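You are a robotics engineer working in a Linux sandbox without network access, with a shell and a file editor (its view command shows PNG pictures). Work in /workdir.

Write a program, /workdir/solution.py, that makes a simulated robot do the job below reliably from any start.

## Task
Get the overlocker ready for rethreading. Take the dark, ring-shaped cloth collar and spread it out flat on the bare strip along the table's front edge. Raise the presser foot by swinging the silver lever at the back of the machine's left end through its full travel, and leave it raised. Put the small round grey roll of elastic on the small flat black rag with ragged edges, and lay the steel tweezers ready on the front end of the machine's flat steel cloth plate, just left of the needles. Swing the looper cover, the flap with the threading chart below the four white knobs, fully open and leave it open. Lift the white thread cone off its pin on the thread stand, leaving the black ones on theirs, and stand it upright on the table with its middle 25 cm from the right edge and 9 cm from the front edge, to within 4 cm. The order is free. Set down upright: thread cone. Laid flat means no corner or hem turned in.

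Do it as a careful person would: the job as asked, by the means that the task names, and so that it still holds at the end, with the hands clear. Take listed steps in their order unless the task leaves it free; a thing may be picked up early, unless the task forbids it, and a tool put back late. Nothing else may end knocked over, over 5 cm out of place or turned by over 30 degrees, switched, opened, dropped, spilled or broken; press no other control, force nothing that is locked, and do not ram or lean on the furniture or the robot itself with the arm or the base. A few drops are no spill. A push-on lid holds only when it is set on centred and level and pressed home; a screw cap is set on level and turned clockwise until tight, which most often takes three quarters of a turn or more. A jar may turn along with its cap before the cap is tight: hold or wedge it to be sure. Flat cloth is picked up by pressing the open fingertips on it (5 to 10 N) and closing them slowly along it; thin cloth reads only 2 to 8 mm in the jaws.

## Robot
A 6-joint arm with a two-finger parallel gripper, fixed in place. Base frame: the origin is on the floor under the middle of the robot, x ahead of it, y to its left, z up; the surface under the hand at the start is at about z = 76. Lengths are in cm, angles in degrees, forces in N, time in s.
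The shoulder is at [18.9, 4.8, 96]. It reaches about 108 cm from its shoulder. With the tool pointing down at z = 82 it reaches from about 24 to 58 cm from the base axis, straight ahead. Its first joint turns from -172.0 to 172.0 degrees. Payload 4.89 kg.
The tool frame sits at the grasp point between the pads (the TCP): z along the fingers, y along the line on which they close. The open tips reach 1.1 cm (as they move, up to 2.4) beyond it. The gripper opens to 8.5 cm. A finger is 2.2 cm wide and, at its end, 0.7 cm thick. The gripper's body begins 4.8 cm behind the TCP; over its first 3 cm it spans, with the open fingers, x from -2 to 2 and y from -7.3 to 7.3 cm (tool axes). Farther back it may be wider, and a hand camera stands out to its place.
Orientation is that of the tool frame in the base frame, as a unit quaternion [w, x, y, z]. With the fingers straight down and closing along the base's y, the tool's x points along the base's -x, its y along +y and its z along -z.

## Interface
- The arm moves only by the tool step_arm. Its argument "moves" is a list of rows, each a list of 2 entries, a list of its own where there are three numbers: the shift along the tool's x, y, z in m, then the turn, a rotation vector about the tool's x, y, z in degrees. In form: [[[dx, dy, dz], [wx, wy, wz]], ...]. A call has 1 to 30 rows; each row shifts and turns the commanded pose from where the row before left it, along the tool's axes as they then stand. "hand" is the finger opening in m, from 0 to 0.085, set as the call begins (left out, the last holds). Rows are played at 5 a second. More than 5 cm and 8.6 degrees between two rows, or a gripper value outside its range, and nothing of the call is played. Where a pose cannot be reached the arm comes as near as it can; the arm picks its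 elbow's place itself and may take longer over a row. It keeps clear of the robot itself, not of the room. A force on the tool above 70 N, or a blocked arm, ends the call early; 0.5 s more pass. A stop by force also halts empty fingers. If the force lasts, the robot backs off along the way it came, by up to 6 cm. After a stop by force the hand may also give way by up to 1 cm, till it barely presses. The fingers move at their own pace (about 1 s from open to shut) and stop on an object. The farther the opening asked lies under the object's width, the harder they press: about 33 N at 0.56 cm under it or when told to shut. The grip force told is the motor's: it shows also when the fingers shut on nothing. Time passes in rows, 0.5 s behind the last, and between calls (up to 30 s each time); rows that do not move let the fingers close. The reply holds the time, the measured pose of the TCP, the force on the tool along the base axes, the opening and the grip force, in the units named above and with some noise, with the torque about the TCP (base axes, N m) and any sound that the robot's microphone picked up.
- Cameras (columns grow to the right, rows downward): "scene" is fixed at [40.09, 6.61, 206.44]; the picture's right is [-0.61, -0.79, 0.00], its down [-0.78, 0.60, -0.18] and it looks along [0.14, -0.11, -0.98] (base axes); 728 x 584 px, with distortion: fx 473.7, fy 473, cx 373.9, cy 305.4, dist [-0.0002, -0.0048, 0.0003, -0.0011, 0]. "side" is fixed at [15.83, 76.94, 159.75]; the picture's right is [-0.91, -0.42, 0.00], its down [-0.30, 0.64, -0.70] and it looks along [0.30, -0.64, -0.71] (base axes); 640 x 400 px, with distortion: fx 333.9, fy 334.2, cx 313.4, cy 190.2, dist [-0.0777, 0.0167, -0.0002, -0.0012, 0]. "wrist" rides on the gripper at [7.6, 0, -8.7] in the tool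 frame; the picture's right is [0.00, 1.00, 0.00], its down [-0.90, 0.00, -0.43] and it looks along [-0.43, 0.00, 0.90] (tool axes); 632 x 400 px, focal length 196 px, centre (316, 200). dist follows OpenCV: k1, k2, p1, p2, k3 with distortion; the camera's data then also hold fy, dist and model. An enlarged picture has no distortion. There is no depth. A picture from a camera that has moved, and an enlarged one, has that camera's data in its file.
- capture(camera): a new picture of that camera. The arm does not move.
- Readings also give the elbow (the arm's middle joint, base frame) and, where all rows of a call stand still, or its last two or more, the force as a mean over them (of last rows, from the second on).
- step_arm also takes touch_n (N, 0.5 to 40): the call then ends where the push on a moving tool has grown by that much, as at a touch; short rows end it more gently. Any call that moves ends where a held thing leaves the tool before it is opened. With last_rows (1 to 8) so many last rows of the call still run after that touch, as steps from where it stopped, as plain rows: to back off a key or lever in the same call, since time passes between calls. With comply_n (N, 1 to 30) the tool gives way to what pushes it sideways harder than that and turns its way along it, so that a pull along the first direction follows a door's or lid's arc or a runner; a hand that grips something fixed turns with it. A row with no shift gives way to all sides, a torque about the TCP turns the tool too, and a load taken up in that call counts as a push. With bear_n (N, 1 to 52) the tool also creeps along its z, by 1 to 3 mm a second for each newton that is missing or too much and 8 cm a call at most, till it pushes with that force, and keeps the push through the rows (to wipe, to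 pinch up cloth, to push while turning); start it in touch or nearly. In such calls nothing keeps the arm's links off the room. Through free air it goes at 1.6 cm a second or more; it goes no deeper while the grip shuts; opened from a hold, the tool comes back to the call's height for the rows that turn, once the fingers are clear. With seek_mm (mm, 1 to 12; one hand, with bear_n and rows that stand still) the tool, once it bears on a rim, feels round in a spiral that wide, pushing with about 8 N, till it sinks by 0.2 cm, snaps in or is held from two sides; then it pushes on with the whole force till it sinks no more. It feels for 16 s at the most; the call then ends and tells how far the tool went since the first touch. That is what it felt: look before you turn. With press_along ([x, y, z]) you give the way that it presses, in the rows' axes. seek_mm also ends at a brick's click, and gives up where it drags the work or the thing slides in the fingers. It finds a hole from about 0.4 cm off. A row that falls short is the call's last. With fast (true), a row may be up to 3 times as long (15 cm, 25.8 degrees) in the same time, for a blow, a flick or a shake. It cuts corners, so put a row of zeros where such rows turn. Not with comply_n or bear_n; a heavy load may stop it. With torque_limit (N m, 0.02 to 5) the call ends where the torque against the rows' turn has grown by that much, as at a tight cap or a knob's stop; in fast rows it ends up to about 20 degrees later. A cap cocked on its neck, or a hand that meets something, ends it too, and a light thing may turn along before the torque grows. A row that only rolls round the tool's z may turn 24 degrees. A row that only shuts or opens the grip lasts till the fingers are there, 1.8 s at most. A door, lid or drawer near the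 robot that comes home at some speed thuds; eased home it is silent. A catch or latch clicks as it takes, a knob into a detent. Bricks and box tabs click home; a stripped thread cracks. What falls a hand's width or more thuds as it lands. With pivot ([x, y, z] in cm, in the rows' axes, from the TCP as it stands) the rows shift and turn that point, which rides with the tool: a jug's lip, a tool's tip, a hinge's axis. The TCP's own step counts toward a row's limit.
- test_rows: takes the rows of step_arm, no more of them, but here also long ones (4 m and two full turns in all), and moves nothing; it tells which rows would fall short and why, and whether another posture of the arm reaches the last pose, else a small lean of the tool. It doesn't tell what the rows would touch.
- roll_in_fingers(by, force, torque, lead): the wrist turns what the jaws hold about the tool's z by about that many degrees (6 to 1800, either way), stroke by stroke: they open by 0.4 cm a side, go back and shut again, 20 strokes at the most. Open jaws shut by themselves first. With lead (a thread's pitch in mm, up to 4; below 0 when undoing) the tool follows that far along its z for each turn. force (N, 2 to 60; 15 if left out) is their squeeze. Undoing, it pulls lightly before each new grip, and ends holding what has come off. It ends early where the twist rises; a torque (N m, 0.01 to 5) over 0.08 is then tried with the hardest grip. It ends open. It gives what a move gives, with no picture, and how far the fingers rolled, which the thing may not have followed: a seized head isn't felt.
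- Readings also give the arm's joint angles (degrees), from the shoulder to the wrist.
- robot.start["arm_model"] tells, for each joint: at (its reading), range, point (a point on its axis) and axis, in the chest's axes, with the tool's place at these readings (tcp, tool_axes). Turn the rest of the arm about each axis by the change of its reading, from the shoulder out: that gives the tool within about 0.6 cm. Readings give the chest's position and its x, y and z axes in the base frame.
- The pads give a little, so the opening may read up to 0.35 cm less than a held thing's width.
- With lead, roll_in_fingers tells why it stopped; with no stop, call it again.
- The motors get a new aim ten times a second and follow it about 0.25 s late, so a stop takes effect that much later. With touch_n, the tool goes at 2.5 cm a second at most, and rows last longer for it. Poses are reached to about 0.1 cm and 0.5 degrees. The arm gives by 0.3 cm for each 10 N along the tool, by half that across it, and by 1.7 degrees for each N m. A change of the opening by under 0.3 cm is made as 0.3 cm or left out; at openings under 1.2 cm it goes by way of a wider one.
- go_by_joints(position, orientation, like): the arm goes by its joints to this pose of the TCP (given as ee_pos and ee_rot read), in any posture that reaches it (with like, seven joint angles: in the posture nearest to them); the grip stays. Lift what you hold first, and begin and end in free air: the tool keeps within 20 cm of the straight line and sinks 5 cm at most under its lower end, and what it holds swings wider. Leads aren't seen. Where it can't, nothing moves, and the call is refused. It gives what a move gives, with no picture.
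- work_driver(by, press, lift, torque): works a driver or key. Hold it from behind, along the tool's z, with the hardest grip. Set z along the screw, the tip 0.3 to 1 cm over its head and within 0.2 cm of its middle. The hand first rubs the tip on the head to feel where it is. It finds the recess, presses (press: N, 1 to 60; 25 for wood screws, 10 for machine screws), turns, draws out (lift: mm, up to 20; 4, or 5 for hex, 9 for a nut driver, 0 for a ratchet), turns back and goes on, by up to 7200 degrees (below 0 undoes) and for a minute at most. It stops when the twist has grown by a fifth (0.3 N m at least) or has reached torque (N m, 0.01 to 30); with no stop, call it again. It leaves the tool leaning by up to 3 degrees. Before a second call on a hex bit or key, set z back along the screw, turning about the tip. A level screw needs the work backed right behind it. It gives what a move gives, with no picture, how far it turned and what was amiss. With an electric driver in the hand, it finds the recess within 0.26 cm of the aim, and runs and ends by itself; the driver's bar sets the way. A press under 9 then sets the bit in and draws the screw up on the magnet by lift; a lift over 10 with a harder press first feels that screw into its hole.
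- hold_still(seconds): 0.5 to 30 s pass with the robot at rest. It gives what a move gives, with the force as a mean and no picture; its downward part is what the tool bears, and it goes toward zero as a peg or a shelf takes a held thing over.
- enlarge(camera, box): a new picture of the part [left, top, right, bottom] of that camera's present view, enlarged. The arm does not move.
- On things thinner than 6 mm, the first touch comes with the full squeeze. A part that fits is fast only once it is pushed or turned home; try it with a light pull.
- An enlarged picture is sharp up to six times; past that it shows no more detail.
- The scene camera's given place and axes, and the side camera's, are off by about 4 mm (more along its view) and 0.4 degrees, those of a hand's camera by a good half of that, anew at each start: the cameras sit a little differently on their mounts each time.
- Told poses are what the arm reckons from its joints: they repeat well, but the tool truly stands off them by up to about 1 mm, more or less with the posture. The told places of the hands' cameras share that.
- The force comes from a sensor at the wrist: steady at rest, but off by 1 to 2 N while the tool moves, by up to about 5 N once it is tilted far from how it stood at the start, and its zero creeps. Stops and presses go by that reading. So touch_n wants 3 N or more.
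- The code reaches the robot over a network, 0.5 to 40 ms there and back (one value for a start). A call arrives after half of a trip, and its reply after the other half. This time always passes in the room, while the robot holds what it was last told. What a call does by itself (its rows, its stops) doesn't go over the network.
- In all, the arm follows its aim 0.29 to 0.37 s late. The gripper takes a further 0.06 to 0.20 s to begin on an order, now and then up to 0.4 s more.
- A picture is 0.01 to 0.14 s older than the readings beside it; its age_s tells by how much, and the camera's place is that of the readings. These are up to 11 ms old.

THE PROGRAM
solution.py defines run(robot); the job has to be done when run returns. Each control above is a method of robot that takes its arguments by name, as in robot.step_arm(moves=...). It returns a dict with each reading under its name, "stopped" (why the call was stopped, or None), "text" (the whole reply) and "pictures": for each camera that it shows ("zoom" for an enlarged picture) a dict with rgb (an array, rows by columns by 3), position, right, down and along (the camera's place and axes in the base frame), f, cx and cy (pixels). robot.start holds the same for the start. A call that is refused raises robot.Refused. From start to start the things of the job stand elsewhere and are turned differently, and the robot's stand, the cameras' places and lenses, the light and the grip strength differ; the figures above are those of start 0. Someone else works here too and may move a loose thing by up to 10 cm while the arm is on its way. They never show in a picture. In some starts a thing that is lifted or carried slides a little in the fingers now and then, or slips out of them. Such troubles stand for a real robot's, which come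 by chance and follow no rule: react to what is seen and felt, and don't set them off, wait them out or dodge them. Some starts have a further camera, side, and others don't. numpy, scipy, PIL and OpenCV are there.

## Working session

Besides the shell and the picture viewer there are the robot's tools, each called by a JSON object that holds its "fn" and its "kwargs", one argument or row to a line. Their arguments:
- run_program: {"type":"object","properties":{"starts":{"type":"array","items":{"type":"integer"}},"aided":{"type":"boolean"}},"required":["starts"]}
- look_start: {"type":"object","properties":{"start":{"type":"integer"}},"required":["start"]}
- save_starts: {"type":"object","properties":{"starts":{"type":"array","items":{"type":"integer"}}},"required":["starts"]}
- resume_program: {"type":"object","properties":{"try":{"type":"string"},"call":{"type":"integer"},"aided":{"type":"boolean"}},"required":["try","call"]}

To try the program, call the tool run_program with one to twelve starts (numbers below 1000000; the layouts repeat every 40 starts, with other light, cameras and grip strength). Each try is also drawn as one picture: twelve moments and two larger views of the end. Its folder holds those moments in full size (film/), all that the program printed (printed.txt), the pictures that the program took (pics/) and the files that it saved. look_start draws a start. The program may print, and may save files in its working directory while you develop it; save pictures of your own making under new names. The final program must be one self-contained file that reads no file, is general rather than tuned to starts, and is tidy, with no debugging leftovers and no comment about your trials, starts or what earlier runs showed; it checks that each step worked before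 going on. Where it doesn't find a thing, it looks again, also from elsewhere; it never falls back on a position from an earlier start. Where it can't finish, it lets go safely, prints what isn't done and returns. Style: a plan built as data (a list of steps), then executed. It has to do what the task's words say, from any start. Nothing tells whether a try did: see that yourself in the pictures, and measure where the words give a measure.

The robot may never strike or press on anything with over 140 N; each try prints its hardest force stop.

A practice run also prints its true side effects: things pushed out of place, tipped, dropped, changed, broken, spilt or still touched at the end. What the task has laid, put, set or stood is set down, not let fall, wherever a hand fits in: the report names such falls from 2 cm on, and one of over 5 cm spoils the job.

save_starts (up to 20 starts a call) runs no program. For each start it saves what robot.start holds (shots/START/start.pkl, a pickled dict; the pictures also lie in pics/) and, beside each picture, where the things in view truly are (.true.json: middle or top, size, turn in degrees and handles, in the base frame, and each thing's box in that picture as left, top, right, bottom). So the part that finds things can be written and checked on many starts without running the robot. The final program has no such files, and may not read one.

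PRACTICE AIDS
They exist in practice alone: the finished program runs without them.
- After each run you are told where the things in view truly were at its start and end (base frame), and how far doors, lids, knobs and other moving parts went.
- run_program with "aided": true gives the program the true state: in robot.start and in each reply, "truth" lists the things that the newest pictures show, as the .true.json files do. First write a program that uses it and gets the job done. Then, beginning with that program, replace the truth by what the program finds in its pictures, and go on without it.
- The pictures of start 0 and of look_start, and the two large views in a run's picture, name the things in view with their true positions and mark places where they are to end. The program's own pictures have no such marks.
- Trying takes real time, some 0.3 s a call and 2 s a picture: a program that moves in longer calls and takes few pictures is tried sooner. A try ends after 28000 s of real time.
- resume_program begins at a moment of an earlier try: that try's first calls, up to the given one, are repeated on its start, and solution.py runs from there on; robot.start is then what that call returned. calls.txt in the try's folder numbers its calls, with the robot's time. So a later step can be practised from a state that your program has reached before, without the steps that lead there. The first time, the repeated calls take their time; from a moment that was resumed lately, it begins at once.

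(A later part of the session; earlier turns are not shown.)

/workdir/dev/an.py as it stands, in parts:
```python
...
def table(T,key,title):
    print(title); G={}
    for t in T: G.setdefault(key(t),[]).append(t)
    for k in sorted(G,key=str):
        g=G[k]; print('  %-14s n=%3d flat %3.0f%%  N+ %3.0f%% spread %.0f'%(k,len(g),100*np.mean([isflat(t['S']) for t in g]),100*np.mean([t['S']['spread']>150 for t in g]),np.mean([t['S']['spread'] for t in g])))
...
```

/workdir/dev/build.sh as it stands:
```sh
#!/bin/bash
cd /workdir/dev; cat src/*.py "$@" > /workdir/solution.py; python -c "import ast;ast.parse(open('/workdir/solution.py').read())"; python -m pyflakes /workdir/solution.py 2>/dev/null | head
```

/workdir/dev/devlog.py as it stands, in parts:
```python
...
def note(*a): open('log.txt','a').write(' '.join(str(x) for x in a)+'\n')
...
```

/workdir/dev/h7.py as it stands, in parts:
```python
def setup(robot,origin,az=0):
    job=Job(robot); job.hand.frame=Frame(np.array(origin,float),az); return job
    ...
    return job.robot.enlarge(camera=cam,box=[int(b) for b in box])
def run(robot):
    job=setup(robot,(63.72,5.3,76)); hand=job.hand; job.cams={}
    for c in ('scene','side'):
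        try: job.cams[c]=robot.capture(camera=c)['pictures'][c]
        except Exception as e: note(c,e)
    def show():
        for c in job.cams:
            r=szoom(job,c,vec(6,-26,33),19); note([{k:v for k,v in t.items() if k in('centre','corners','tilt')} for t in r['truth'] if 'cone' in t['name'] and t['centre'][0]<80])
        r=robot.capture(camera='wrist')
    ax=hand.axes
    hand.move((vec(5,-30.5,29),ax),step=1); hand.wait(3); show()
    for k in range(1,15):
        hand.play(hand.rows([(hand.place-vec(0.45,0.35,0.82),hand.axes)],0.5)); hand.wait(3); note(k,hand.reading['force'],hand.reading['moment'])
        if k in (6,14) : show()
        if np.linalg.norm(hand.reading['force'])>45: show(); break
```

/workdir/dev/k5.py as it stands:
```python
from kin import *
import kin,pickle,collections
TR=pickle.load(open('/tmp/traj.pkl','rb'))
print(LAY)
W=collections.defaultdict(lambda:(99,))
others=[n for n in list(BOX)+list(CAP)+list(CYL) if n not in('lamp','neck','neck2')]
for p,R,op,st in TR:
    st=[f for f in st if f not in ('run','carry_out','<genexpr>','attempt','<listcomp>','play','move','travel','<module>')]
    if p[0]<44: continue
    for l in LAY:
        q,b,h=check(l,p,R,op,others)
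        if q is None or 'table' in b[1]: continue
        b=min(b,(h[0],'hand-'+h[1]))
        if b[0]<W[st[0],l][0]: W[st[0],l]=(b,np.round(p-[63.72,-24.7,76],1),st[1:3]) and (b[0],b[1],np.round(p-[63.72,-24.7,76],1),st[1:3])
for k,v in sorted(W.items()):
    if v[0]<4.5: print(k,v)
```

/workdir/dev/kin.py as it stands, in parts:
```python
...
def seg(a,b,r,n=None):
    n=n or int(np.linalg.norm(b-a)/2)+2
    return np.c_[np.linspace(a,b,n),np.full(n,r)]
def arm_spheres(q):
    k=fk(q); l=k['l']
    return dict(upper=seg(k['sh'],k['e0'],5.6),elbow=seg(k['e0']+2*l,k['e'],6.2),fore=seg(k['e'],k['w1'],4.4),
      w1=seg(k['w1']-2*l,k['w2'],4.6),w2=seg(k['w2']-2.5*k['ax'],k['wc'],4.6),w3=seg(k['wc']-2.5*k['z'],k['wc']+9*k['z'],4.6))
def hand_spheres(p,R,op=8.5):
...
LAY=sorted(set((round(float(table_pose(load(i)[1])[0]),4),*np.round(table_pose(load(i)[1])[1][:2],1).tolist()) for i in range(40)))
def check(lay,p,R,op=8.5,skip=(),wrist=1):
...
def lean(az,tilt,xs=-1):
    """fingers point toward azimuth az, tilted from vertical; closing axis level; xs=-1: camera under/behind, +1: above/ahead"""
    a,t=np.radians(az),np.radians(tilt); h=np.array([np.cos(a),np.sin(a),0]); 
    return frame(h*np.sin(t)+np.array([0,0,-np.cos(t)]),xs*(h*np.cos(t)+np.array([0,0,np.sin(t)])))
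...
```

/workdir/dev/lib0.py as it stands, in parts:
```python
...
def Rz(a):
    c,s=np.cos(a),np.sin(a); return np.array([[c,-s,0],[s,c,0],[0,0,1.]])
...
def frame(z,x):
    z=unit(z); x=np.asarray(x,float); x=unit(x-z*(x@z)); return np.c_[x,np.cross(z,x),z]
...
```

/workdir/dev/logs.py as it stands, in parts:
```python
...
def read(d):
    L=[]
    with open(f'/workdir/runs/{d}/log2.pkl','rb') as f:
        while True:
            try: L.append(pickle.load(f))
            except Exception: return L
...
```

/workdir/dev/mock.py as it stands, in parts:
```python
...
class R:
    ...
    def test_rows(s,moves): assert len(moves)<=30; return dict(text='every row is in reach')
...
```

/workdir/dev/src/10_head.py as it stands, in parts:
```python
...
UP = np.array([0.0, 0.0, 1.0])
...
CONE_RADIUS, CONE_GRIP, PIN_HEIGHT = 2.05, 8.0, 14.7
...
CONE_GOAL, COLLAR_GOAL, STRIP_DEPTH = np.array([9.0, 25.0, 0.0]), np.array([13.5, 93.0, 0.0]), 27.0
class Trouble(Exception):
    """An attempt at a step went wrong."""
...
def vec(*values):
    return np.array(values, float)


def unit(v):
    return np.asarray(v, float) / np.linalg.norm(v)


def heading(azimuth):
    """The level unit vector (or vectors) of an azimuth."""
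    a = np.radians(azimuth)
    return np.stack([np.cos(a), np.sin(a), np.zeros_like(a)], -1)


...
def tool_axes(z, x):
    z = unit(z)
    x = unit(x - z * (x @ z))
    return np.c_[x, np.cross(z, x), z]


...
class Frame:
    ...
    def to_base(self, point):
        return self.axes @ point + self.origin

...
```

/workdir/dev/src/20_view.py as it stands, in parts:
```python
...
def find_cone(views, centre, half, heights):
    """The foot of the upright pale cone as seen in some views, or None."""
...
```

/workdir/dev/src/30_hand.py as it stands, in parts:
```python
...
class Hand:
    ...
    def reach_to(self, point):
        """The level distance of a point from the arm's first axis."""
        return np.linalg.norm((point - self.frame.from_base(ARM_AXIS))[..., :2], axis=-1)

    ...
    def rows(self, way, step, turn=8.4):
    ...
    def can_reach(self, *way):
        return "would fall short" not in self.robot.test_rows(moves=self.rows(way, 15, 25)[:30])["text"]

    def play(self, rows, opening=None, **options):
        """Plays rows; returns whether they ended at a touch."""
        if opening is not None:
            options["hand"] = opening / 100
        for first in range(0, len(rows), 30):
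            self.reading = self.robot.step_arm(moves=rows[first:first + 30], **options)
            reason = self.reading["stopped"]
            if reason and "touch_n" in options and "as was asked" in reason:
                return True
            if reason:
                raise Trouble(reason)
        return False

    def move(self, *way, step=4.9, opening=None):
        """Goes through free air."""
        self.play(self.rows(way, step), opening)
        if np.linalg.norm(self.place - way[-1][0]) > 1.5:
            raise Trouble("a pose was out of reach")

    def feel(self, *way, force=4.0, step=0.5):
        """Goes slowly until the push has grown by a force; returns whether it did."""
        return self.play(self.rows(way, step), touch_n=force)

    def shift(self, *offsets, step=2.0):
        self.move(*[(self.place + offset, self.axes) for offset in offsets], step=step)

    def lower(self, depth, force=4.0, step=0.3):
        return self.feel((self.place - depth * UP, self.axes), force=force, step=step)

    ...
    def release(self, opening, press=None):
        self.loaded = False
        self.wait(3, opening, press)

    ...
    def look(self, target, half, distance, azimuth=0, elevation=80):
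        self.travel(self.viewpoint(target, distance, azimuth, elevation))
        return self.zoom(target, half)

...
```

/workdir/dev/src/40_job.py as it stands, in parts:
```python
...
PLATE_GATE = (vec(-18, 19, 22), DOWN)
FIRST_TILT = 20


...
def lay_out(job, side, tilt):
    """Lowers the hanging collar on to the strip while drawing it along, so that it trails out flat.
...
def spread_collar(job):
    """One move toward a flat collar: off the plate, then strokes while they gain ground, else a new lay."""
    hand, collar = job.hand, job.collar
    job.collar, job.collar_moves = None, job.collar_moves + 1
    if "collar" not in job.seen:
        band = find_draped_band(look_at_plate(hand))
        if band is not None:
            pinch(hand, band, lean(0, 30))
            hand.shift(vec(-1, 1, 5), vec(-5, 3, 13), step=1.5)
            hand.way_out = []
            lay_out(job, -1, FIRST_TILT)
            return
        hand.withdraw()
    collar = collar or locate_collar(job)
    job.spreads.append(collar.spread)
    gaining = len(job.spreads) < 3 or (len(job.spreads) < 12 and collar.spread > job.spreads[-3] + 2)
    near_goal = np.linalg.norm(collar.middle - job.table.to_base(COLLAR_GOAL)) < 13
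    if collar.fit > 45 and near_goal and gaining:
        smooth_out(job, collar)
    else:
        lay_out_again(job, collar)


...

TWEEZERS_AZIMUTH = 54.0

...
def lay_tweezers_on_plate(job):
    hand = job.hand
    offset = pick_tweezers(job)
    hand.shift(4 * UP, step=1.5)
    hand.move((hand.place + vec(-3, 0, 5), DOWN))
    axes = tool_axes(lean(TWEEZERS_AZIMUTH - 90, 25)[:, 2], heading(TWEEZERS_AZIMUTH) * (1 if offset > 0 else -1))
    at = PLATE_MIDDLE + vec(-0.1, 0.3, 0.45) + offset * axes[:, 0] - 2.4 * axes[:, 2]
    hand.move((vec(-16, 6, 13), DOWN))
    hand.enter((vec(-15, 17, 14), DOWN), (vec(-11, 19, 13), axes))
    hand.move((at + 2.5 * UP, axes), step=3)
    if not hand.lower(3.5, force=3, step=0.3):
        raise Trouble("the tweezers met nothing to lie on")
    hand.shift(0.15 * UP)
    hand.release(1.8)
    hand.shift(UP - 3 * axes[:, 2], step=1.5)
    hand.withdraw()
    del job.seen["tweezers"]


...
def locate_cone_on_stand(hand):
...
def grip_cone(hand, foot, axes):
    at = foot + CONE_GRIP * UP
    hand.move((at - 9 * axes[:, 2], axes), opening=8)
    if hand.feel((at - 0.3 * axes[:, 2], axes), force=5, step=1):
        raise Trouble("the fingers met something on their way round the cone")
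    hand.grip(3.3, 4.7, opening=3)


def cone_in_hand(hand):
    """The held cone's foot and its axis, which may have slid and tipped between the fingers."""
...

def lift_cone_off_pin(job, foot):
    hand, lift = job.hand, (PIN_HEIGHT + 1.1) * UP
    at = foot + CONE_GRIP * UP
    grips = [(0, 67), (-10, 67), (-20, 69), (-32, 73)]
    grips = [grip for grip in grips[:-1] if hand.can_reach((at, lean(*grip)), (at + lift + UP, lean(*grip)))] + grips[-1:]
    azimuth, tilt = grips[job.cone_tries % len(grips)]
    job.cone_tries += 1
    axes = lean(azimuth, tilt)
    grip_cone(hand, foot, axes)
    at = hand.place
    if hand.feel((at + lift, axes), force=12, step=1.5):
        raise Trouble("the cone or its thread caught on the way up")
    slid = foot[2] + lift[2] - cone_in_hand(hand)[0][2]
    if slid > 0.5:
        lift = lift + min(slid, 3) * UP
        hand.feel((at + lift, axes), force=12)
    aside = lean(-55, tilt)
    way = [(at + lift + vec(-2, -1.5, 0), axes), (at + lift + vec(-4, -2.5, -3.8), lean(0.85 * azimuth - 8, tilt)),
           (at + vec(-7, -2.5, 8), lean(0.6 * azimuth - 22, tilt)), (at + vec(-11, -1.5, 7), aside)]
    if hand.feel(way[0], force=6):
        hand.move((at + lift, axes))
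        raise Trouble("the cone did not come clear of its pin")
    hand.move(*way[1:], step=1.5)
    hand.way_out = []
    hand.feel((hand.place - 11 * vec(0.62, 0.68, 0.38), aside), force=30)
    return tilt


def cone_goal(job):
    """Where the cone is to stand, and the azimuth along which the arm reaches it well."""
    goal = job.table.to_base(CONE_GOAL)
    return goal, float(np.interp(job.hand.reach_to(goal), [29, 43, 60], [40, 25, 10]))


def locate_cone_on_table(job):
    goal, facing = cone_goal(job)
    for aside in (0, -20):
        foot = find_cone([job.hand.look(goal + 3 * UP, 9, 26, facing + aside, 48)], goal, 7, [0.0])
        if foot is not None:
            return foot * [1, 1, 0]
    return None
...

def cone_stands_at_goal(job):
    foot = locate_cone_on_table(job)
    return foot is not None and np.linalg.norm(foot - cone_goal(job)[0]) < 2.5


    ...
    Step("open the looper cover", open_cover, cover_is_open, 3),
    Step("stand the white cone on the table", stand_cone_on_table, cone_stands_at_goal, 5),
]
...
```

```bash
cd /workdir/dev; cat > k6.py <<'E'
from kin import *
O=np.array([63.72,-24.7,76])
def J(l):
    a,tx,ty=l; return np.round(((np.array([6,0,0])-[tx,ty,0])@Rz(a))[:2])
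def hd(a): a=np.radians(a); return np.array([np.cos(a),np.sin(a),0])
print('tweezers')
for off in (0,2.5,4.7):
  for AZ,t in ((54,25),(54,32),(60,25),(60,32)):
    for sg in (1,-1):
      R=frame(lean(AZ-90,t)[:,2],hd(AZ)*sg); at=np.array([2.2,18.3,6.95])+off*hd(AZ)-2.4*R[:,2]+O
      res=[]
      for l in LAY:
        res.append(min(check(l,p,R,2,('plate',))[1] for p in (at,at+[0,0,2.5],at+[0,0,1]-3*R[:,2],(at+np.array([-11,19,13])+O)/2)))
      k=np.argsort([r[0] for r in res])[:3]
      if sg==1: print(off,AZ,t,[(tuple(J(LAY[i])),res[i]) for i in k])
print('cone pull')
for l in LAY:
  out=[]
  for t in (67,73):
    R=lean(-55,t); ps=[np.array([4.3,-32.6,30])-s*np.array([.45,.35,.82])+O for s in (0,5,10,15)]
    r=[check(l,p,R,4,('cone','pin')) for p in ps]
    out.append((min(x[1] for x in r),min(x[2] or (-99,'') for x in r),[None if x[0] is None else np.round(x[0][2:5]).tolist() for x in r][-1]))
  print(J(l),out)
E
python k6.py
```

```text
tweezers
0 54 25 [((np.float64(6.0), np.float64(20.0)), (4.0, 'w3-lamp')), ((np.float64(6.0), np.float64(10.0)), (4.0, 'w3-lamp')), ((np.float64(6.0), np.float64(0.0)), (4.0, 'w3-lamp'))]
0 54 32 [((np.float64(6.0), np.float64(20.0)), (6.2, 'w3-lamp')), ((np.float64(6.0), np.float64(10.0)), (6.2, 'w3-lamp')), ((np.float64(6.0), np.float64(0.0)), (6.2, 'w3-lamp'))]
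0 60 25 [((np.float64(6.0), np.float64(20.0)), (3.5, 'w3-lamp')), ((np.float64(6.0), np.float64(10.0)), (3.5, 'w3-lamp')), ((np.float64(6.0), np.float64(0.0)), (3.5, 'w3-lamp'))]
0 60 32 [((np.float64(6.0), np.float64(20.0)), (5.8, 'w3-lamp')), ((np.float64(6.0), np.float64(10.0)), (5.8, 'w3-lamp')), ((np.float64(6.0), np.float64(0.0)), (5.8, 'w3-lamp'))]
2.5 54 25 [((np.float64(6.0), np.float64(-30.0)), (2.9, 'w1-lamp')), ((np.float64(4.0), np.float64(-24.0)), (4.2, 'w1-lamp')), ((np.float64(6.0), np.float64(-20.0)), (5.1, 'w1-lamp'))]
2.5 54 32 [((np.float64(6.0), np.float64(-30.0)), (4.3, 'w1-lamp')), ((np.float64(4.0), np.float64(-24.0)), (5.8, 'w1-lamp')), ((np.float64(6.0), np.float64(-20.0)), (6.8, 'w1-lamp'))]
2.5 60 25 [((np.float64(6.0), np.float64(-30.0)), (4.0, 'w1-lamp')), ((np.float64(6.0), np.float64(20.0)), (4.9, 'w3-lamp')), ((np.float64(6.0), np.float64(0.0)), (4.9, 'w3-lamp'))]
2.5 60 32 [((np.float64(6.0), np.float64(-30.0)), (5.7, 'w1-lamp')), ((np.float64(6.0), np.float64(20.0)), (7.0, 'w3-lamp')), ((np.float64(6.0), np.float64(0.0)), (7.0, 'w3-lamp'))]
4.7 54 25 [((np.float64(6.0), np.float64(-30.0)), (0.8, 'w1-lamp')), ((np.float64(4.0), np.float64(-24.0)), (2.2, 'w1-lamp')), ((np.float64(6.0), np.float64(-20.0)), (3.1, 'w1-lamp'))]
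4.7 54 32 [((np.float64(6.0), np.float64(-30.0)), (2.5, 'w1-lamp')), ((np.float64(4.0), np.float64(-24.0)), (4.0, 'w1-lamp')), ((np.float64(6.0), np.float64(-20.0)), (5.0, 'w1-lamp'))]
4.7 60 25 [((np.float64(6.0), np.float64(-30.0)), (2.1, 'w1-lamp')), ((np.float64(4.0), np.float64(-24.0)), (3.5, 'w1-lamp')), ((np.float64(6.0), np.float64(-20.0)), (4.4, 'w1-lamp'))]
4.7 60 32 [((np.float64(6.0), np.float64(-30.0)), (3.9, 'w1-lamp')), ((np.float64(4.0), np.float64(-24.0)), (5.4, 'w1-lamp')), ((np.float64(6.0), np.float64(-20.0)), (6.4, 'w1-lamp'))]
cone pull
[ 6. 20.] [((7.6, 'w3-rod'), (5.3, 'rod'), [57.0, 188.0, 79.0]), ((8.2, 'w2-table'), (5.9, 'rod'), [56.0, 196.0, 79.0])]
[ 6. 10.] [((7.6, 'w3-rod'), (5.3, 'rod'), [78.0, 199.0, 82.0]), ((8.2, 'w2-table'), (5.9, 'rod'), [77.0, 207.0, 82.0])]
[6. 0.] [((7.6, 'w3-rod'), (5.3, 'rod'), [94.0, 208.0, 86.0]), ((8.2, 'w2-table'), (5.9, 'rod'), [93.0, 217.0, 86.0])]
[  6. -10.] [((7.6, 'w3-rod'), (5.3, 'rod'), [106.0, 216.0, 92.0]), ((8.2, 'w2-table'), (5.9, 'rod'), [106.0, 224.0, 92.0])]
[  6. -20.] [((7.6, 'w3-rod'), (5.3, 'rod'), [116.0, 221.0, 99.0]), ((8.2, 'w2-table'), (5.9, 'rod'), [116.0, 231.0, 99.0])]
[  6. -30.] [((7.6, 'w3-rod'), (5.3, 'rod'), [124.0, 225.0, 107.0]), ((8.3, 'w2-table'), (5.9, 'rod'), [123.0, 235.0, 109.0])]
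[1. 5.] [((7.6, 'w3-rod'), (5.3, 'rod'), [79.0, 200.0, 88.0]), ((8.2, 'w2-table'), (5.9, 'rod'), [78.0, 208.0, 88.0])]
[ 1. -5.] [((7.6, 'w3-rod'), (5.3, 'rod'), [93.0, 208.0, 93.0]), ((8.2, 'w2-table'), (5.9, 'rod'), [92.0, 216.0, 93.0])]
[  1. -15.] [((7.6, 'w3-rod'), (5.3, 'rod'), [104.0, 214.0, 99.0]), ((8.2, 'w2-table'), (5.9, 'rod'), [104.0, 223.0, 99.0])]
[  4. -24.] [((7.6, 'w3-rod'), (5.3, 'rod'), [117.0, 221.0, 103.0]), ((8.3, 'w2-table'), (5.9, 'rod'), [116.0, 231.0, 104.0])]
[4. 6.] [((7.6, 'w3-rod'), (5.3, 'rod'), [82.0, 202.0, 85.0]), ((8.2, 'w2-table'), (5.9, 'rod'), [82.0, 210.0, 85.0])]
```

```bash
cd /workdir/dev; cat > k7.py <<'E'
from kin import *
np.set_printoptions(precision=0,suppress=True)
O=np.array([63.72,-24.7,76])
def J(l):
    a,tx,ty=l; return ((np.array([6,0,0])-[tx,ty,0])@Rz(a))-O
def hd(a): a=np.radians(a); return np.array([np.cos(a),np.sin(a),0])
g=np.array([-32.7,-20.4,8])
def selfd(q,p,R,op):
    S=arm_spheres(q); H=np.vstack([hand_spheres(p,R,op),S['w3'],S['w2']]); base=seg(np.array([6,0,70.]),np.array([6,0,100.]),7.5)
    out={}
    for n,A in (('upper',S['upper']),('base',base)):
        out[n]=round(float((np.linalg.norm(H[:,None,:3]-A[None,:,:3],axis=2)-H[:,None,3]-A[None,:,3]).min()),1)
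    H=hand_spheres(p,R,op); A=S['fore']; out['fore']=round(float((np.linalg.norm(H[:,None,:3]-A[None,:,:3],axis=2)-H[:,None,3]-A[None,:,3]).min()),1)
    return out
for l in LAY:
    j=J(l); d=np.hypot(*(g-j)[:2]); f=np.interp(d,[29,43,60],[40,25,10])
    if d>42: continue
    print(j[:2]+O[:2],round(d),round(f))
    for f,t in ((f,67),(f,60),(f+15,67),(f+30,67),(f+30,58)):
      R=lean(f,t); M=Rz(l[0]); s=''
      for dp in ([0,0,0],-3.8*hd(f)+[0,0,1.5],[0,0,9],2*hd(f)+[0,0,16]):
        p=g+dp+O; q,c,h=check(l,p,R,7.5); s+=' | %s %s'%(q[[2,3,4]] if q is not None else None,None if q is None else min(selfd(q,M@p+[l[1],l[2],0],M@R,7.5).items(),key=lambda k:k[1]))
      print('  ',round(f),t,s)
E
python k7.py; grep -n "" /workdir/runs/030_start20/printed.txt | cut -c1-200
```

```text
[  6. -20.] 35 33
   33 67  | [136.  94.  49.] ('upper', 15.2) | [132.  88.  52.] ('fore', 15.3) | [132.  76.  49.] ('upper', 13.5) | [127.  64.  47.] ('upper', 13.9)
   33 60  | [138. 100.  50.] ('upper', 14.0) | [135.  94.  54.] ('fore', 15.2) | [133.  82.  50.] ('upper', 13.8) | [128.  70.  49.] ('upper', 14.4)
   48 67  | [127.  86.  56.] ('fore', 15.0) | [123.  81.  59.] ('fore', 14.7) | [123.  71.  56.] ('fore', 15.0) | [119.  60.  54.] ('fore', 15.1)
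   63 67  | [119.  80.  64.] ('fore', 14.3) | [114.  76.  66.] ('fore', 14.1) | [115.  66.  64.] ('fore', 14.3) | [112.  56.  62.] ('fore', 14.4)
   63 58  | [123.  88.  65.] ('fore', 14.1) | [117.  83.  67.] ('fore', 13.9) | [118.  73.  65.] ('fore', 14.1) | [114.  63.  64.] ('fore', 14.2)
[  6. -30.] 29 40
   40 67  | [147.  95.  54.] ('upper', 8.5) | [143.  88.  59.] ('upper', 8.1) | [141.  72.  54.] ('upper', 4.8) | [136.  57.  52.] ('upper', 5.9)
   40 60  | [149.  99.  55.] ('upper', 8.3) | [145.  92.  59.] ('upper', 7.9) | [142.  76.  55.] ('upper', 5.1) | [136.  62.  53.] ('upper', 6.4)
   55 67  | [139.  90.  60.] ('upper', 11.2) | [134.  84.  63.] ('upper', 11.8) | [134.  71.  60.] ('upper', 7.8) | [129.  57.  58.] ('upper', 7.8)
   70 67  | [131.  85.  66.] ('upper', 14.0) | [126.  80.  68.] ('fore', 13.8) | [127.  68.  66.] ('upper', 11.2) | [123.  56.  65.] ('upper', 10.1)
   70 58  | [134.  91.  67.] ('upper', 13.9) | [129.  87.  69.] ('fore', 13.7) | [129.  74.  67.] ('upper', 11.2) | [124.  61.  66.] ('upper', 10.6)
[  4. -24.] 34 35
   35 67  | [141.  96.  48.] ('upper', 12.5) | [138.  90.  52.] ('upper', 12.9) | [136.  76.  48.] ('upper', 10.8) | [131.  64.  46.] ('upper', 11.6)
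   35 60  | [143. 102.  50.] ('upper', 11.4) | [140.  95.  53.] ('upper', 12.9) | [137.  82.  50.] ('upper', 11.1) | [132.  69.  48.] ('upper', 12.1)
   50 67  | [132.  89.  55.] ('fore', 15.1) | [128.  84.  58.] ('fore', 14.8) | [128.  72.  55.] ('upper', 13.4) | [124.  60.  53.] ('upper', 13.1)
   65 67  | [124.  83.  62.] ('fore', 14.4) | [119.  78.  64.] ('fore', 14.2) | [120.  68.  62.] ('fore', 14.4) | [117.  57.  61.] ('fore', 14.5)
   65 58  | [127.  91.  63.] ('fore', 14.3) | [123.  86.  66.] ('fore', 14.1) | [122.  75.  63.] ('fore', 14.3) | [118.  64.  62.] ('fore', 14.4)
1:spread the collar flat on the front strip: Trouble('the fingers closed to 0.00 cm, which is not the thing')
2:stand the white cone on the table: Trouble('a pose was out of reach')
3:backing off: Trouble('a pose was out of reach')
4:stand the white cone on the table: Trouble('a pose was out of reach')
5:stand the white cone on the table: Trouble('a pose was out of reach')
6:stand the white cone on the table: Trouble('a pose was out of reach')
7:stand the white cone on the table: Trouble('a pose was out of reach')
8:All done.
```

```bash
cd /workdir/dev; grep -n -E " (316.6|318.8|320.7|322.0) s" ../runs/030_start20/calls.txt; python - <<'E'
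s=open('h6.py').read()
i=s.index("def run(robot)")
s=s[:i]+'''def run(robot):
    job=setup(robot,(63.72,5.3,76)); hand=job.hand; note(hand.place,robot.start['joint angles'] if 'joint angles' in robot.start else list(robot.start))
    p,ax=hand.place,hand.axes; back=-unit(ax[:,2]*[1,1,0])
    def t(name,*way): note(name,robot.test_rows(moves=hand.rows(way,2,8)[:30])['text'][:420])
    t('old',(p+5*back+2*UP,ax),(p+6*back+10*UP,ax))
    t('up',(p+9*UP,ax))
    t('up16',(p+16*UP,ax))
    for f in (30,50,60,70):
        t('f%d'%f,(p,lean(f,67)),(p+9*UP,lean(f,67)))
        t('f%d back'%f,(p,lean(f,67)),(p-5*heading(f)+2*UP,lean(f,67)),(p-6*heading(f)+10*UP,lean(f,67)))
'''
open('h7.py','w').write(s)
E
./build.sh devlog.py h7.py
```

```text
310:310 316.6 s step_arm
311:311 316.6 s capture
312:312 318.8 s step_arm
313:313 318.8 s capture
314:314 320.7 s step_arm
315:315 320.7 s capture
316:316 322.0 s step_arm
317:317 322.0 s capture
```

{"fn": "resume_program", "kwargs": {
  "try": "030_start20",
  "call": 314
}}

```text
start 20: the program ran to its end; ended at 321 s after 11 calls; force stops 0; side effects: none; picture: runs/033_start20/film.png
truly, at the start (base frame, cm): collar middle [63.3, 28.1, 80.2], its own corners [[61.8, 30.7, 76.1], [60.2, 23.6, 77.1], [66.8, 23.4, 82.6], [68.8, 32.4, 76.3]], 67% lying open; sewing table front top [35.5, 21.0, 76.0], turned -90.0 degrees; foot lifter lever middle [83.0, 24.8, 95.0], turned to -0.0 degrees (shut 0.0, open 40.0); elastic roll middle [50.2, 7.3, 76.6], turned -3.0 degrees; rag middle [60.3, -17.3, 76.2], its own corners [[58.2, -8.6, 76.1], [55.3, -23.9, 76.2], [65.9, -24.8, 76.1], [64.4, -10.1, 76.1]], 100% lying open; tweezers middle [41.9, 7.7, 76.4], turned 72.0 degrees; cloth plate top [66.0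, 23.0, 82.5], turned -90.0 degrees; looper cover middle [66.7, 6.6, 84.5], turned to -0.0 degrees (shut 0.0, open 80.0); part-used thread cone middle [78.2, -27.4, 98.4], turned -30.0 degrees; lamp head middle [65.2, 17.8, 108.6], turned to 0.0 degrees (shut -50.0, open 50.0); left needle tension knob middle [65.8, 10.1, 93.7], turned to 0.0 degrees (shut -120.0, open 120.0); right needle tension knob middle [65.8, 6.9, 93.7], turned to 0.0 degrees (shut -120.0, open 120.0); upper looper tension knob middle [65.8, 3.7, 93.7], turned to 0.0 degrees (shut -120.0, open 120.0); lamp neck middle [74.7, 6.8, 105.2], turned to 0.0 degrees (shut -25.0, open 70.0); foot pressure screw middle [75.8, 19.0, 100.6], turned to 0.0 degrees (shut -180.0, open 180.0); lower looper tension knob middle [65.8, 0.5, 93.7], turned to 0.0 degrees (shut -120.0, open 120.0)
truly, at the end (base frame, cm): collar middle [35.3, 54.0, 76.3], its own corners [[36.0, 61.2, 76.1], [26.7, 54.1, 76.1], [35.2, 46.7, 76.1], [44.9, 58.8, 76.1]], 100% lying open; sewing table front top [35.5, 21.0, 76.0], turned -90.0 degrees; foot lifter lever middle [83.0, 23.9, 92.6], turned to 40.0 degrees (shut 0.0, open 40.0); elastic roll middle [60.6, -17.3, 76.7], turned -5.0 degrees; rag middle [60.3, -17.5, 76.2], its own corners [[58.2, -8.9, 76.1], [55.4, -24.2, 76.2], [66.0, -25.0, 76.1], [64.4, -10.3, 76.1]], 100% lying open; tweezers middle [66.1, 23.7, 82.9], turned 54.0 degrees; cloth plate top [66.0, 23.0, 82.5], turned -90.0 degrees; looper cover middle [59.8, 6.6, 79.2], turned to 80.0 degrees (shut 0.0, open 80.0); part-used thread cone middle [31.1, -15.2, 82.4], turned 12.0 degrees; taped pin magnet middle [60.8, 4.5, 76.8], turned -96.0 degrees; plus key middle [68.0, -7.4, 84.0], slid to -0.0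 (shut 0.0, open 0.2); auto key middle [68.0, -7.4, 81.5], slid to -0.0 (shut 0.0, open 0.2); minus key middle [68.0, -3.0, 84.0], slid to -0.0 (shut 0.0, open 0.2); sew key middle [68.0, -3.0, 81.5], slid to -0.0 (shut 0.0, open 0.2); lower looper tension knob middle [65.8, 0.5, 93.7], turned to 0.0 degrees (shut -120.0, open 120.0); upper looper tension knob middle [65.8, 3.7, 93.7], turned to 0.0 degrees (shut -120.0, open 120.0)
truly, parts that move: foot lifter lever turns from 0 (shut) to 40 (open) degrees: -0 at the start, -0 to 40 on the way, 40 at the end; looper cover turns from 0 (shut) to 80 (open) degrees: -0 at the start, -0 to 80 on the way, 80 at the end; lamp head turns from -50 (shut) to 50 (open) degrees: 0 at the start, 0 to 0 on the way, 0 at the end; left needle tension knob turns from -120 (shut) to 120 (open) degrees: 0 at the start, 0 to 0 on the way, 0 at the end; right needle tension knob turns from -120 (shut) to 120 (open) degrees: 0 at the start, 0 to 0 on the way, 0 at the end; upper looper tension knob turns from -120 (shut) to 120 (open) degrees: 0 at the start, 0 to 0 on the way, 0 at the end; lamp neck turns from -25 (shut) to 70 (open) degrees: 0 at the start, 0 to 0 on the way, 0 at the end; foot pressure screw turns from -180 (shut) to 180 (open) degrees: 0 at the start, 0 to 0 on the way, 0 at the end
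```

```bash
cd /workdir; cat runs/033*/log.txt | cut -c1-460
```

```text
[-32.74 -20.7    7.98] [-101.6, 8.5, 0.0, 147.3, 94.8, 54.2, -162.2]
old would fall short: row 3, 4, 5, 6, 7, 8 (row 3: the arm would meet the robot's body; short by 1.5 cm and 0.0 degrees; no clear posture reaches the last pose from here; it does with the tool turned by [-9.0, 12.0, 0.0] degrees about the base axes)
up every row is in reach
up16 every row is in reach
f30 every row is in reach
f30 back would fall short: row 3, 4, 5, 7, 8, 9, 10 (row 3: the arm would meet the robot's body; short by 0.9 cm and 0.0 degrees; no clear posture reaches the last pose from here; it does with the tool turned by [-2.0, 11.0, 10.0] degrees about the base axes)
f50 every row is in reach
f50 back every row is in reach
f60 every row is in reach
f60 back every row is in reach
f70 every row is in reach
f70 back every row is in reach
```

```bash
cd /workdir/dev; cp -r src src_old2; python - <<'E'
import re
def sub(f,a,b):
    s=open(f).read(); assert s.count(a)==1,(f,a,s.count(a)); open(f,'w').write(s.replace(a,b))
f='src/30_hand.py'
sub(f,'''            if reason:
                raise Trouble(reason)
''','''            if reason:
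                self.loaded &= "left the tool" not in reason
                raise Trouble(reason)
''')
f='src/40_job.py'
sub(f,"FIRST_TILT = 20\n","")
sub(f,"lay_out(job, -1, FIRST_TILT)","lay_out(job, -1, 20)")
sub(f,"TWEEZERS_AZIMUTH = 54.0","TWEEZERS_AZIMUTH = 57.0")
sub(f,'''    axes = tool_axes(lean(TWEEZERS_AZIMUTH - 90, 25)[:, 2], heading(TWEEZERS_AZIMUTH) * (1 if offset > 0 else -1))
''','''    fingers = lean(TWEEZERS_AZIMUTH - 90, 25 + 1.4 * abs(offset))[:, 2]
    axes = tool_axes(fingers, heading(TWEEZERS_AZIMUTH) * (1 if offset > 0 else -1))
''')
s=open(f).read()
i=s.index("def lift_cone_off_pin"); j=s.index("def cone_stands_at_goal")
s=s[:i]+'''def lift_cone_off_pin(job, foot):
    """Lifts the cone over its pin and brings it down in front of the stand; returns the fingers' tilt."""
    hand, at, lift = job.hand, foot + CONE_GRIP * UP, (PIN_HEIGHT + 1.1) * UP
    grips = [grip for grip in ((0, 67), (-10, 67), (-20, 69))
             if hand.can_reach((at, lean(*grip)), (at + lift + UP, lean(*grip)))] or [(-32, 73)]
    azimuth, tilt = grips[job.cone_tries % len(grips)]
    job.cone_tries += 1
    axes = lean(azimuth, tilt)
    grip_cone(hand, foot, axes)
    at, width = hand.place, hand.opening
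    if hand.feel((at + lift, axes), force=12, step=1.5):
        raise Trouble("the cone or its thread caught on the way up")
    slid = foot[2] + lift[2] - cone_in_hand(hand)[0][2]
    if slid > 1.6 or hand.opening < width - 0.25:
        hand.lower(lift[2], force=8, step=1.0)
        hand.release(8)
        raise Trouble("the cone slid in the fingers, so it was put back on its pin")
    if slid > 0.5:
        lift = lift + slid * UP
        hand.feel((at + lift, axes), force=12)
    if hand.feel((at + lift + vec(-2, -1.5, 0), axes), force=6):
        hand.move((at + lift, axes))
        raise Trouble("the cone did not come clear of its pin")
    hand.move((at + lift + vec(-4, -2.5, -3.8), lean(0.85 * azimuth - 8, tilt)),
              (at + vec(-7, -2.5, 8), lean(0.6 * azimuth - 22, tilt)), (at + vec(-10, 0, 6), lean(-55, tilt)), step=1.5)
    hand.way_out = []
    return tilt


def draw_thread_free(hand):
    """Draws the cone down and away, so that its thread rises clear of the fingers, until the thread lets go."""
    start, axes = hand.place, hand.axes
    for pull, force in ((vec(-6.8, -5.3, -12.3), 20), (vec(-4, -3, -13), 30), (vec(-8, -8, -10), 40)):
        if not hand.feel((start + pull, axes), force=force):
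            return
        hand.move((start, axes), step=1.5)
    raise Trouble("the cone's thread would not come free")


def cone_goal(job):
    """Where the cone is to stand, and the azimuth along which the arm reaches it well."""
    goal = job.table.to_base(CONE_GOAL)
    return goal, float(np.interp(job.hand.reach_to(goal), [29, 43, 60], [50, 25, 10]))


def locate_cone_on_table(job):
    goal, facing = cone_goal(job)
    for aside, half in ((0, 7), (-20, 12)):
        foot = find_cone([job.hand.look(goal + 3 * UP, half + 2, 26, facing + aside, 48)], goal, half, [0.0])
        if foot is not None:
            return foot * [1, 1, 0]
    return None


def stand_cone_on_table(job):
    hand, (goal, facing) = job.hand, cone_goal(job)
    foot = locate_cone_on_table(job) if job.cone_tries else None
    if foot is not None and np.linalg.norm(foot - goal) < 2.5:
        return
    if foot is not None:
        tilt = 67
        grip_cone(hand, foot, lean(facing, tilt))
        hand.shift(3 * UP)
    else:
        foot = locate_cone_on_stand(hand)
        if foot is None:
            raise Trouble("the white cone was not found")
        tilt = lift_cone_off_pin(job, foot)
        draw_thread_free(hand)
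        hand.move((vec(-12, -33, 17), lean((facing - 55) / 2, tilt)), step=3)
    hand.move((goal + vec(9, -5, 15), lean(facing, tilt)), (goal + 14 * UP, lean(facing, tilt)), step=3)
    foot, axis = cone_in_hand(hand)
    upend = Rotation.from_rotvec(np.cross(axis, UP)).as_matrix() if axis[2] < 0.99 else np.eye(3)
    hand.move((goal + 2 * UP + upend @ (hand.place - foot), upend @ hand.axes), step=2)
    if not hand.lower(5, force=3, step=0.4):
        raise Trouble("the cone met nothing to stand on")
    hand.release(7.5)
    hand.shift(10 * UP)


'''+s[j:]
s=s.replace("cone_stands_at_goal, 5)","cone_stands_at_goal, 7)")
open(f,'w').write(s)
E
./build.sh devlog.py; python mock.py 0 | tail -5; python k5.py | tail -40
```

```text
Not done: raise the presser foot; open the looper cover
calls 227
('raise_presser_foot', (0.0, 0.0, 20.0)) (2.2, 'fore-lamp', array([18.7, 19.5, 16.6]), ['feel'])
('raise_presser_foot', (0.0, 0.0, 30.0)) (2.6, 'fore-lamp', array([18.7, 19.5, 16.6]), ['feel'])
('raise_presser_foot', (0.0, 5.0, -5.0)) (0.7, 'w1-lamp', array([18.7, 19.5, 16.6]), ['feel'])
('raise_presser_foot', (0.0, 5.0, 5.0)) (1.0, 'w1-lamp', array([18.7, 19.5, 16.6]), ['feel'])
('raise_presser_foot', (0.0, 5.0, 15.0)) (1.7, 'fore-lamp', array([18.7, 19.5, 16.6]), ['feel'])
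('raise_presser_foot', (0.7854, -14.2, 14.2)) (2.2, 'fore-lamp', array([18.7, 19.5, 16.6]), ['feel'])
('raise_presser_foot', (0.7854, 7.0, -7.0)) (0.7, 'w1-lamp', array([18.7, 19.5, 16.6]), ['feel'])
('spread_collar', (0.0, 0.0, -20.0)) (1.2, 'hand-lamp', array([-1.6, 17.3, 20. ]), ['look_at_plate', 'look'])
('spread_collar', (0.0, 0.0, -10.0)) (1.2, 'hand-lamp', array([-1.6, 17.3, 20. ]), ['look_at_plate', 'look'])
('spread_collar', (0.0, 0.0, 0.0)) (1.2, 'hand-lamp', array([-1.6, 17.3, 20. ]), ['look_at_plate', 'look'])
('spread_collar', (0.0, 0.0, 10.0)) (1.2, 'hand-lamp', array([-1.6, 17.3, 20. ]), ['look_at_plate', 'look'])
('spread_collar', (0.0, 0.0, 20.0)) (1.2, 'hand-lamp', array([-1.6, 17.3, 20. ]), ['look_at_plate', 'look'])
('spread_collar', (0.0, 0.0, 30.0)) (1.2, 'hand-lamp', array([-1.6, 17.3, 20. ]), ['look_at_plate', 'look'])
('spread_collar', (0.0, 5.0, -5.0)) (1.2, 'hand-lamp', array([-1.6, 17.3, 20. ]), ['look_at_plate', 'look'])
('spread_collar', (0.0, 5.0, 5.0)) (1.2, 'hand-lamp', array([-1.6, 17.3, 20. ]), ['look_at_plate', 'look'])
('spread_collar', (0.0, 5.0, 15.0)) (1.2, 'hand-lamp', array([-1.6, 17.3, 20. ]), ['look_at_plate', 'look'])
('spread_collar', (0.7854, -14.2, 14.2)) (1.2, 'hand-lamp', array([-1.6, 17.3, 20. ]), ['look_at_plate', 'look'])
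('spread_collar', (0.7854, 7.0, -7.0)) (1.2, 'hand-lamp', array([-1.6, 17.3, 20. ]), ['look_at_plate', 'look'])
('survey', (0.0, 0.0, -20.0)) (3.8, 'hand-lamp', array([-8.6,  4.8, 27.7]), ['find_machine', 'look'])
('survey', (0.0, 0.0, -10.0)) (3.8, 'hand-lamp', array([-8.6,  4.8, 27.7]), ['find_machine', 'look'])
('survey', (0.0, 0.0, 0.0)) (3.8, 'hand-lamp', array([-8.6,  4.8, 27.7]), ['find_machine', 'look'])
('survey', (0.0, 0.0, 10.0)) (3.8, 'hand-lamp', array([-8.6,  4.8, 27.7]), ['find_machine', 'look'])
('survey', (0.0, 0.0, 20.0)) (3.8, 'hand-lamp', array([-8.6,  4.8, 27.7]), ['find_machine', 'look'])
('survey', (0.0, 0.0, 30.0)) (3.8, 'hand-lamp', array([-8.6,  4.8, 27.7]), ['find_machine', 'look'])
('survey', (0.0, 5.0, -5.0)) (3.8, 'hand-lamp', array([-8.6,  4.8, 27.7]), ['find_machine', 'look'])
('survey', (0.0, 5.0, 5.0)) (3.8, 'hand-lamp', array([-8.6,  4.8, 27.7]), ['find_machine', 'look'])
('survey', (0.0, 5.0, 15.0)) (3.8, 'hand-lamp', array([-8.6,  4.8, 27.7]), ['find_machine', 'look'])
('survey', (0.7854, -14.2, 14.2)) (3.8, 'hand-lamp', array([-8.6,  4.8, 27.7]), ['find_machine', 'look'])
('survey', (0.7854, 7.0, -7.0)) (3.8, 'hand-lamp', array([-8.6,  4.8, 27.7]), ['find_machine', 'look'])
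('tweezers_are_on_plate', (0.0, 0.0, -20.0)) (1.2, 'hand-lamp', array([-1.6, 17.3, 20. ]), ['look_at_plate', 'look'])
('tweezers_are_on_plate', (0.0, 0.0, -10.0)) (1.2, 'hand-lamp', array([-1.6, 17.3, 20. ]), ['look_at_plate', 'look'])
('tweezers_are_on_plate', (0.0, 0.0, 0.0)) (1.2, 'hand-lamp', array([-1.6, 17.3, 20. ]), ['look_at_plate', 'look'])
('tweezers_are_on_plate', (0.0, 0.0, 10.0)) (1.2, 'hand-lamp', array([-1.6, 17.3, 20. ]), ['look_at_plate', 'look'])
('tweezers_are_on_plate', (0.0, 0.0, 20.0)) (1.2, 'hand-lamp', array([-1.6, 17.3, 20. ]), ['look_at_plate', 'look'])
('tweezers_are_on_plate', (0.0, 0.0, 30.0)) (1.2, 'hand-lamp', array([-1.6, 17.3, 20. ]), ['look_at_plate', 'look'])
('tweezers_are_on_plate', (0.0, 5.0, -5.0)) (1.2, 'hand-lamp', array([-1.6, 17.3, 20. ]), ['look_at_plate', 'look'])
('tweezers_are_on_plate', (0.0, 5.0, 5.0)) (1.2, 'hand-lamp', array([-1.6, 17.3, 20. ]), ['look_at_plate', 'look'])
('tweezers_are_on_plate', (0.0, 5.0, 15.0)) (1.2, 'hand-lamp', array([-1.6, 17.3, 20. ]), ['look_at_plate', 'look'])
('tweezers_are_on_plate', (0.7854, -14.2, 14.2)) (1.2, 'hand-lamp', array([-1.6, 17.3, 20. ]), ['look_at_plate', 'look'])
('tweezers_are_on_plate', (0.7854, 7.0, -7.0)) (1.2, 'hand-lamp', array([-1.6, 17.3, 20. ]), ['look_at_plate', 'look'])
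```

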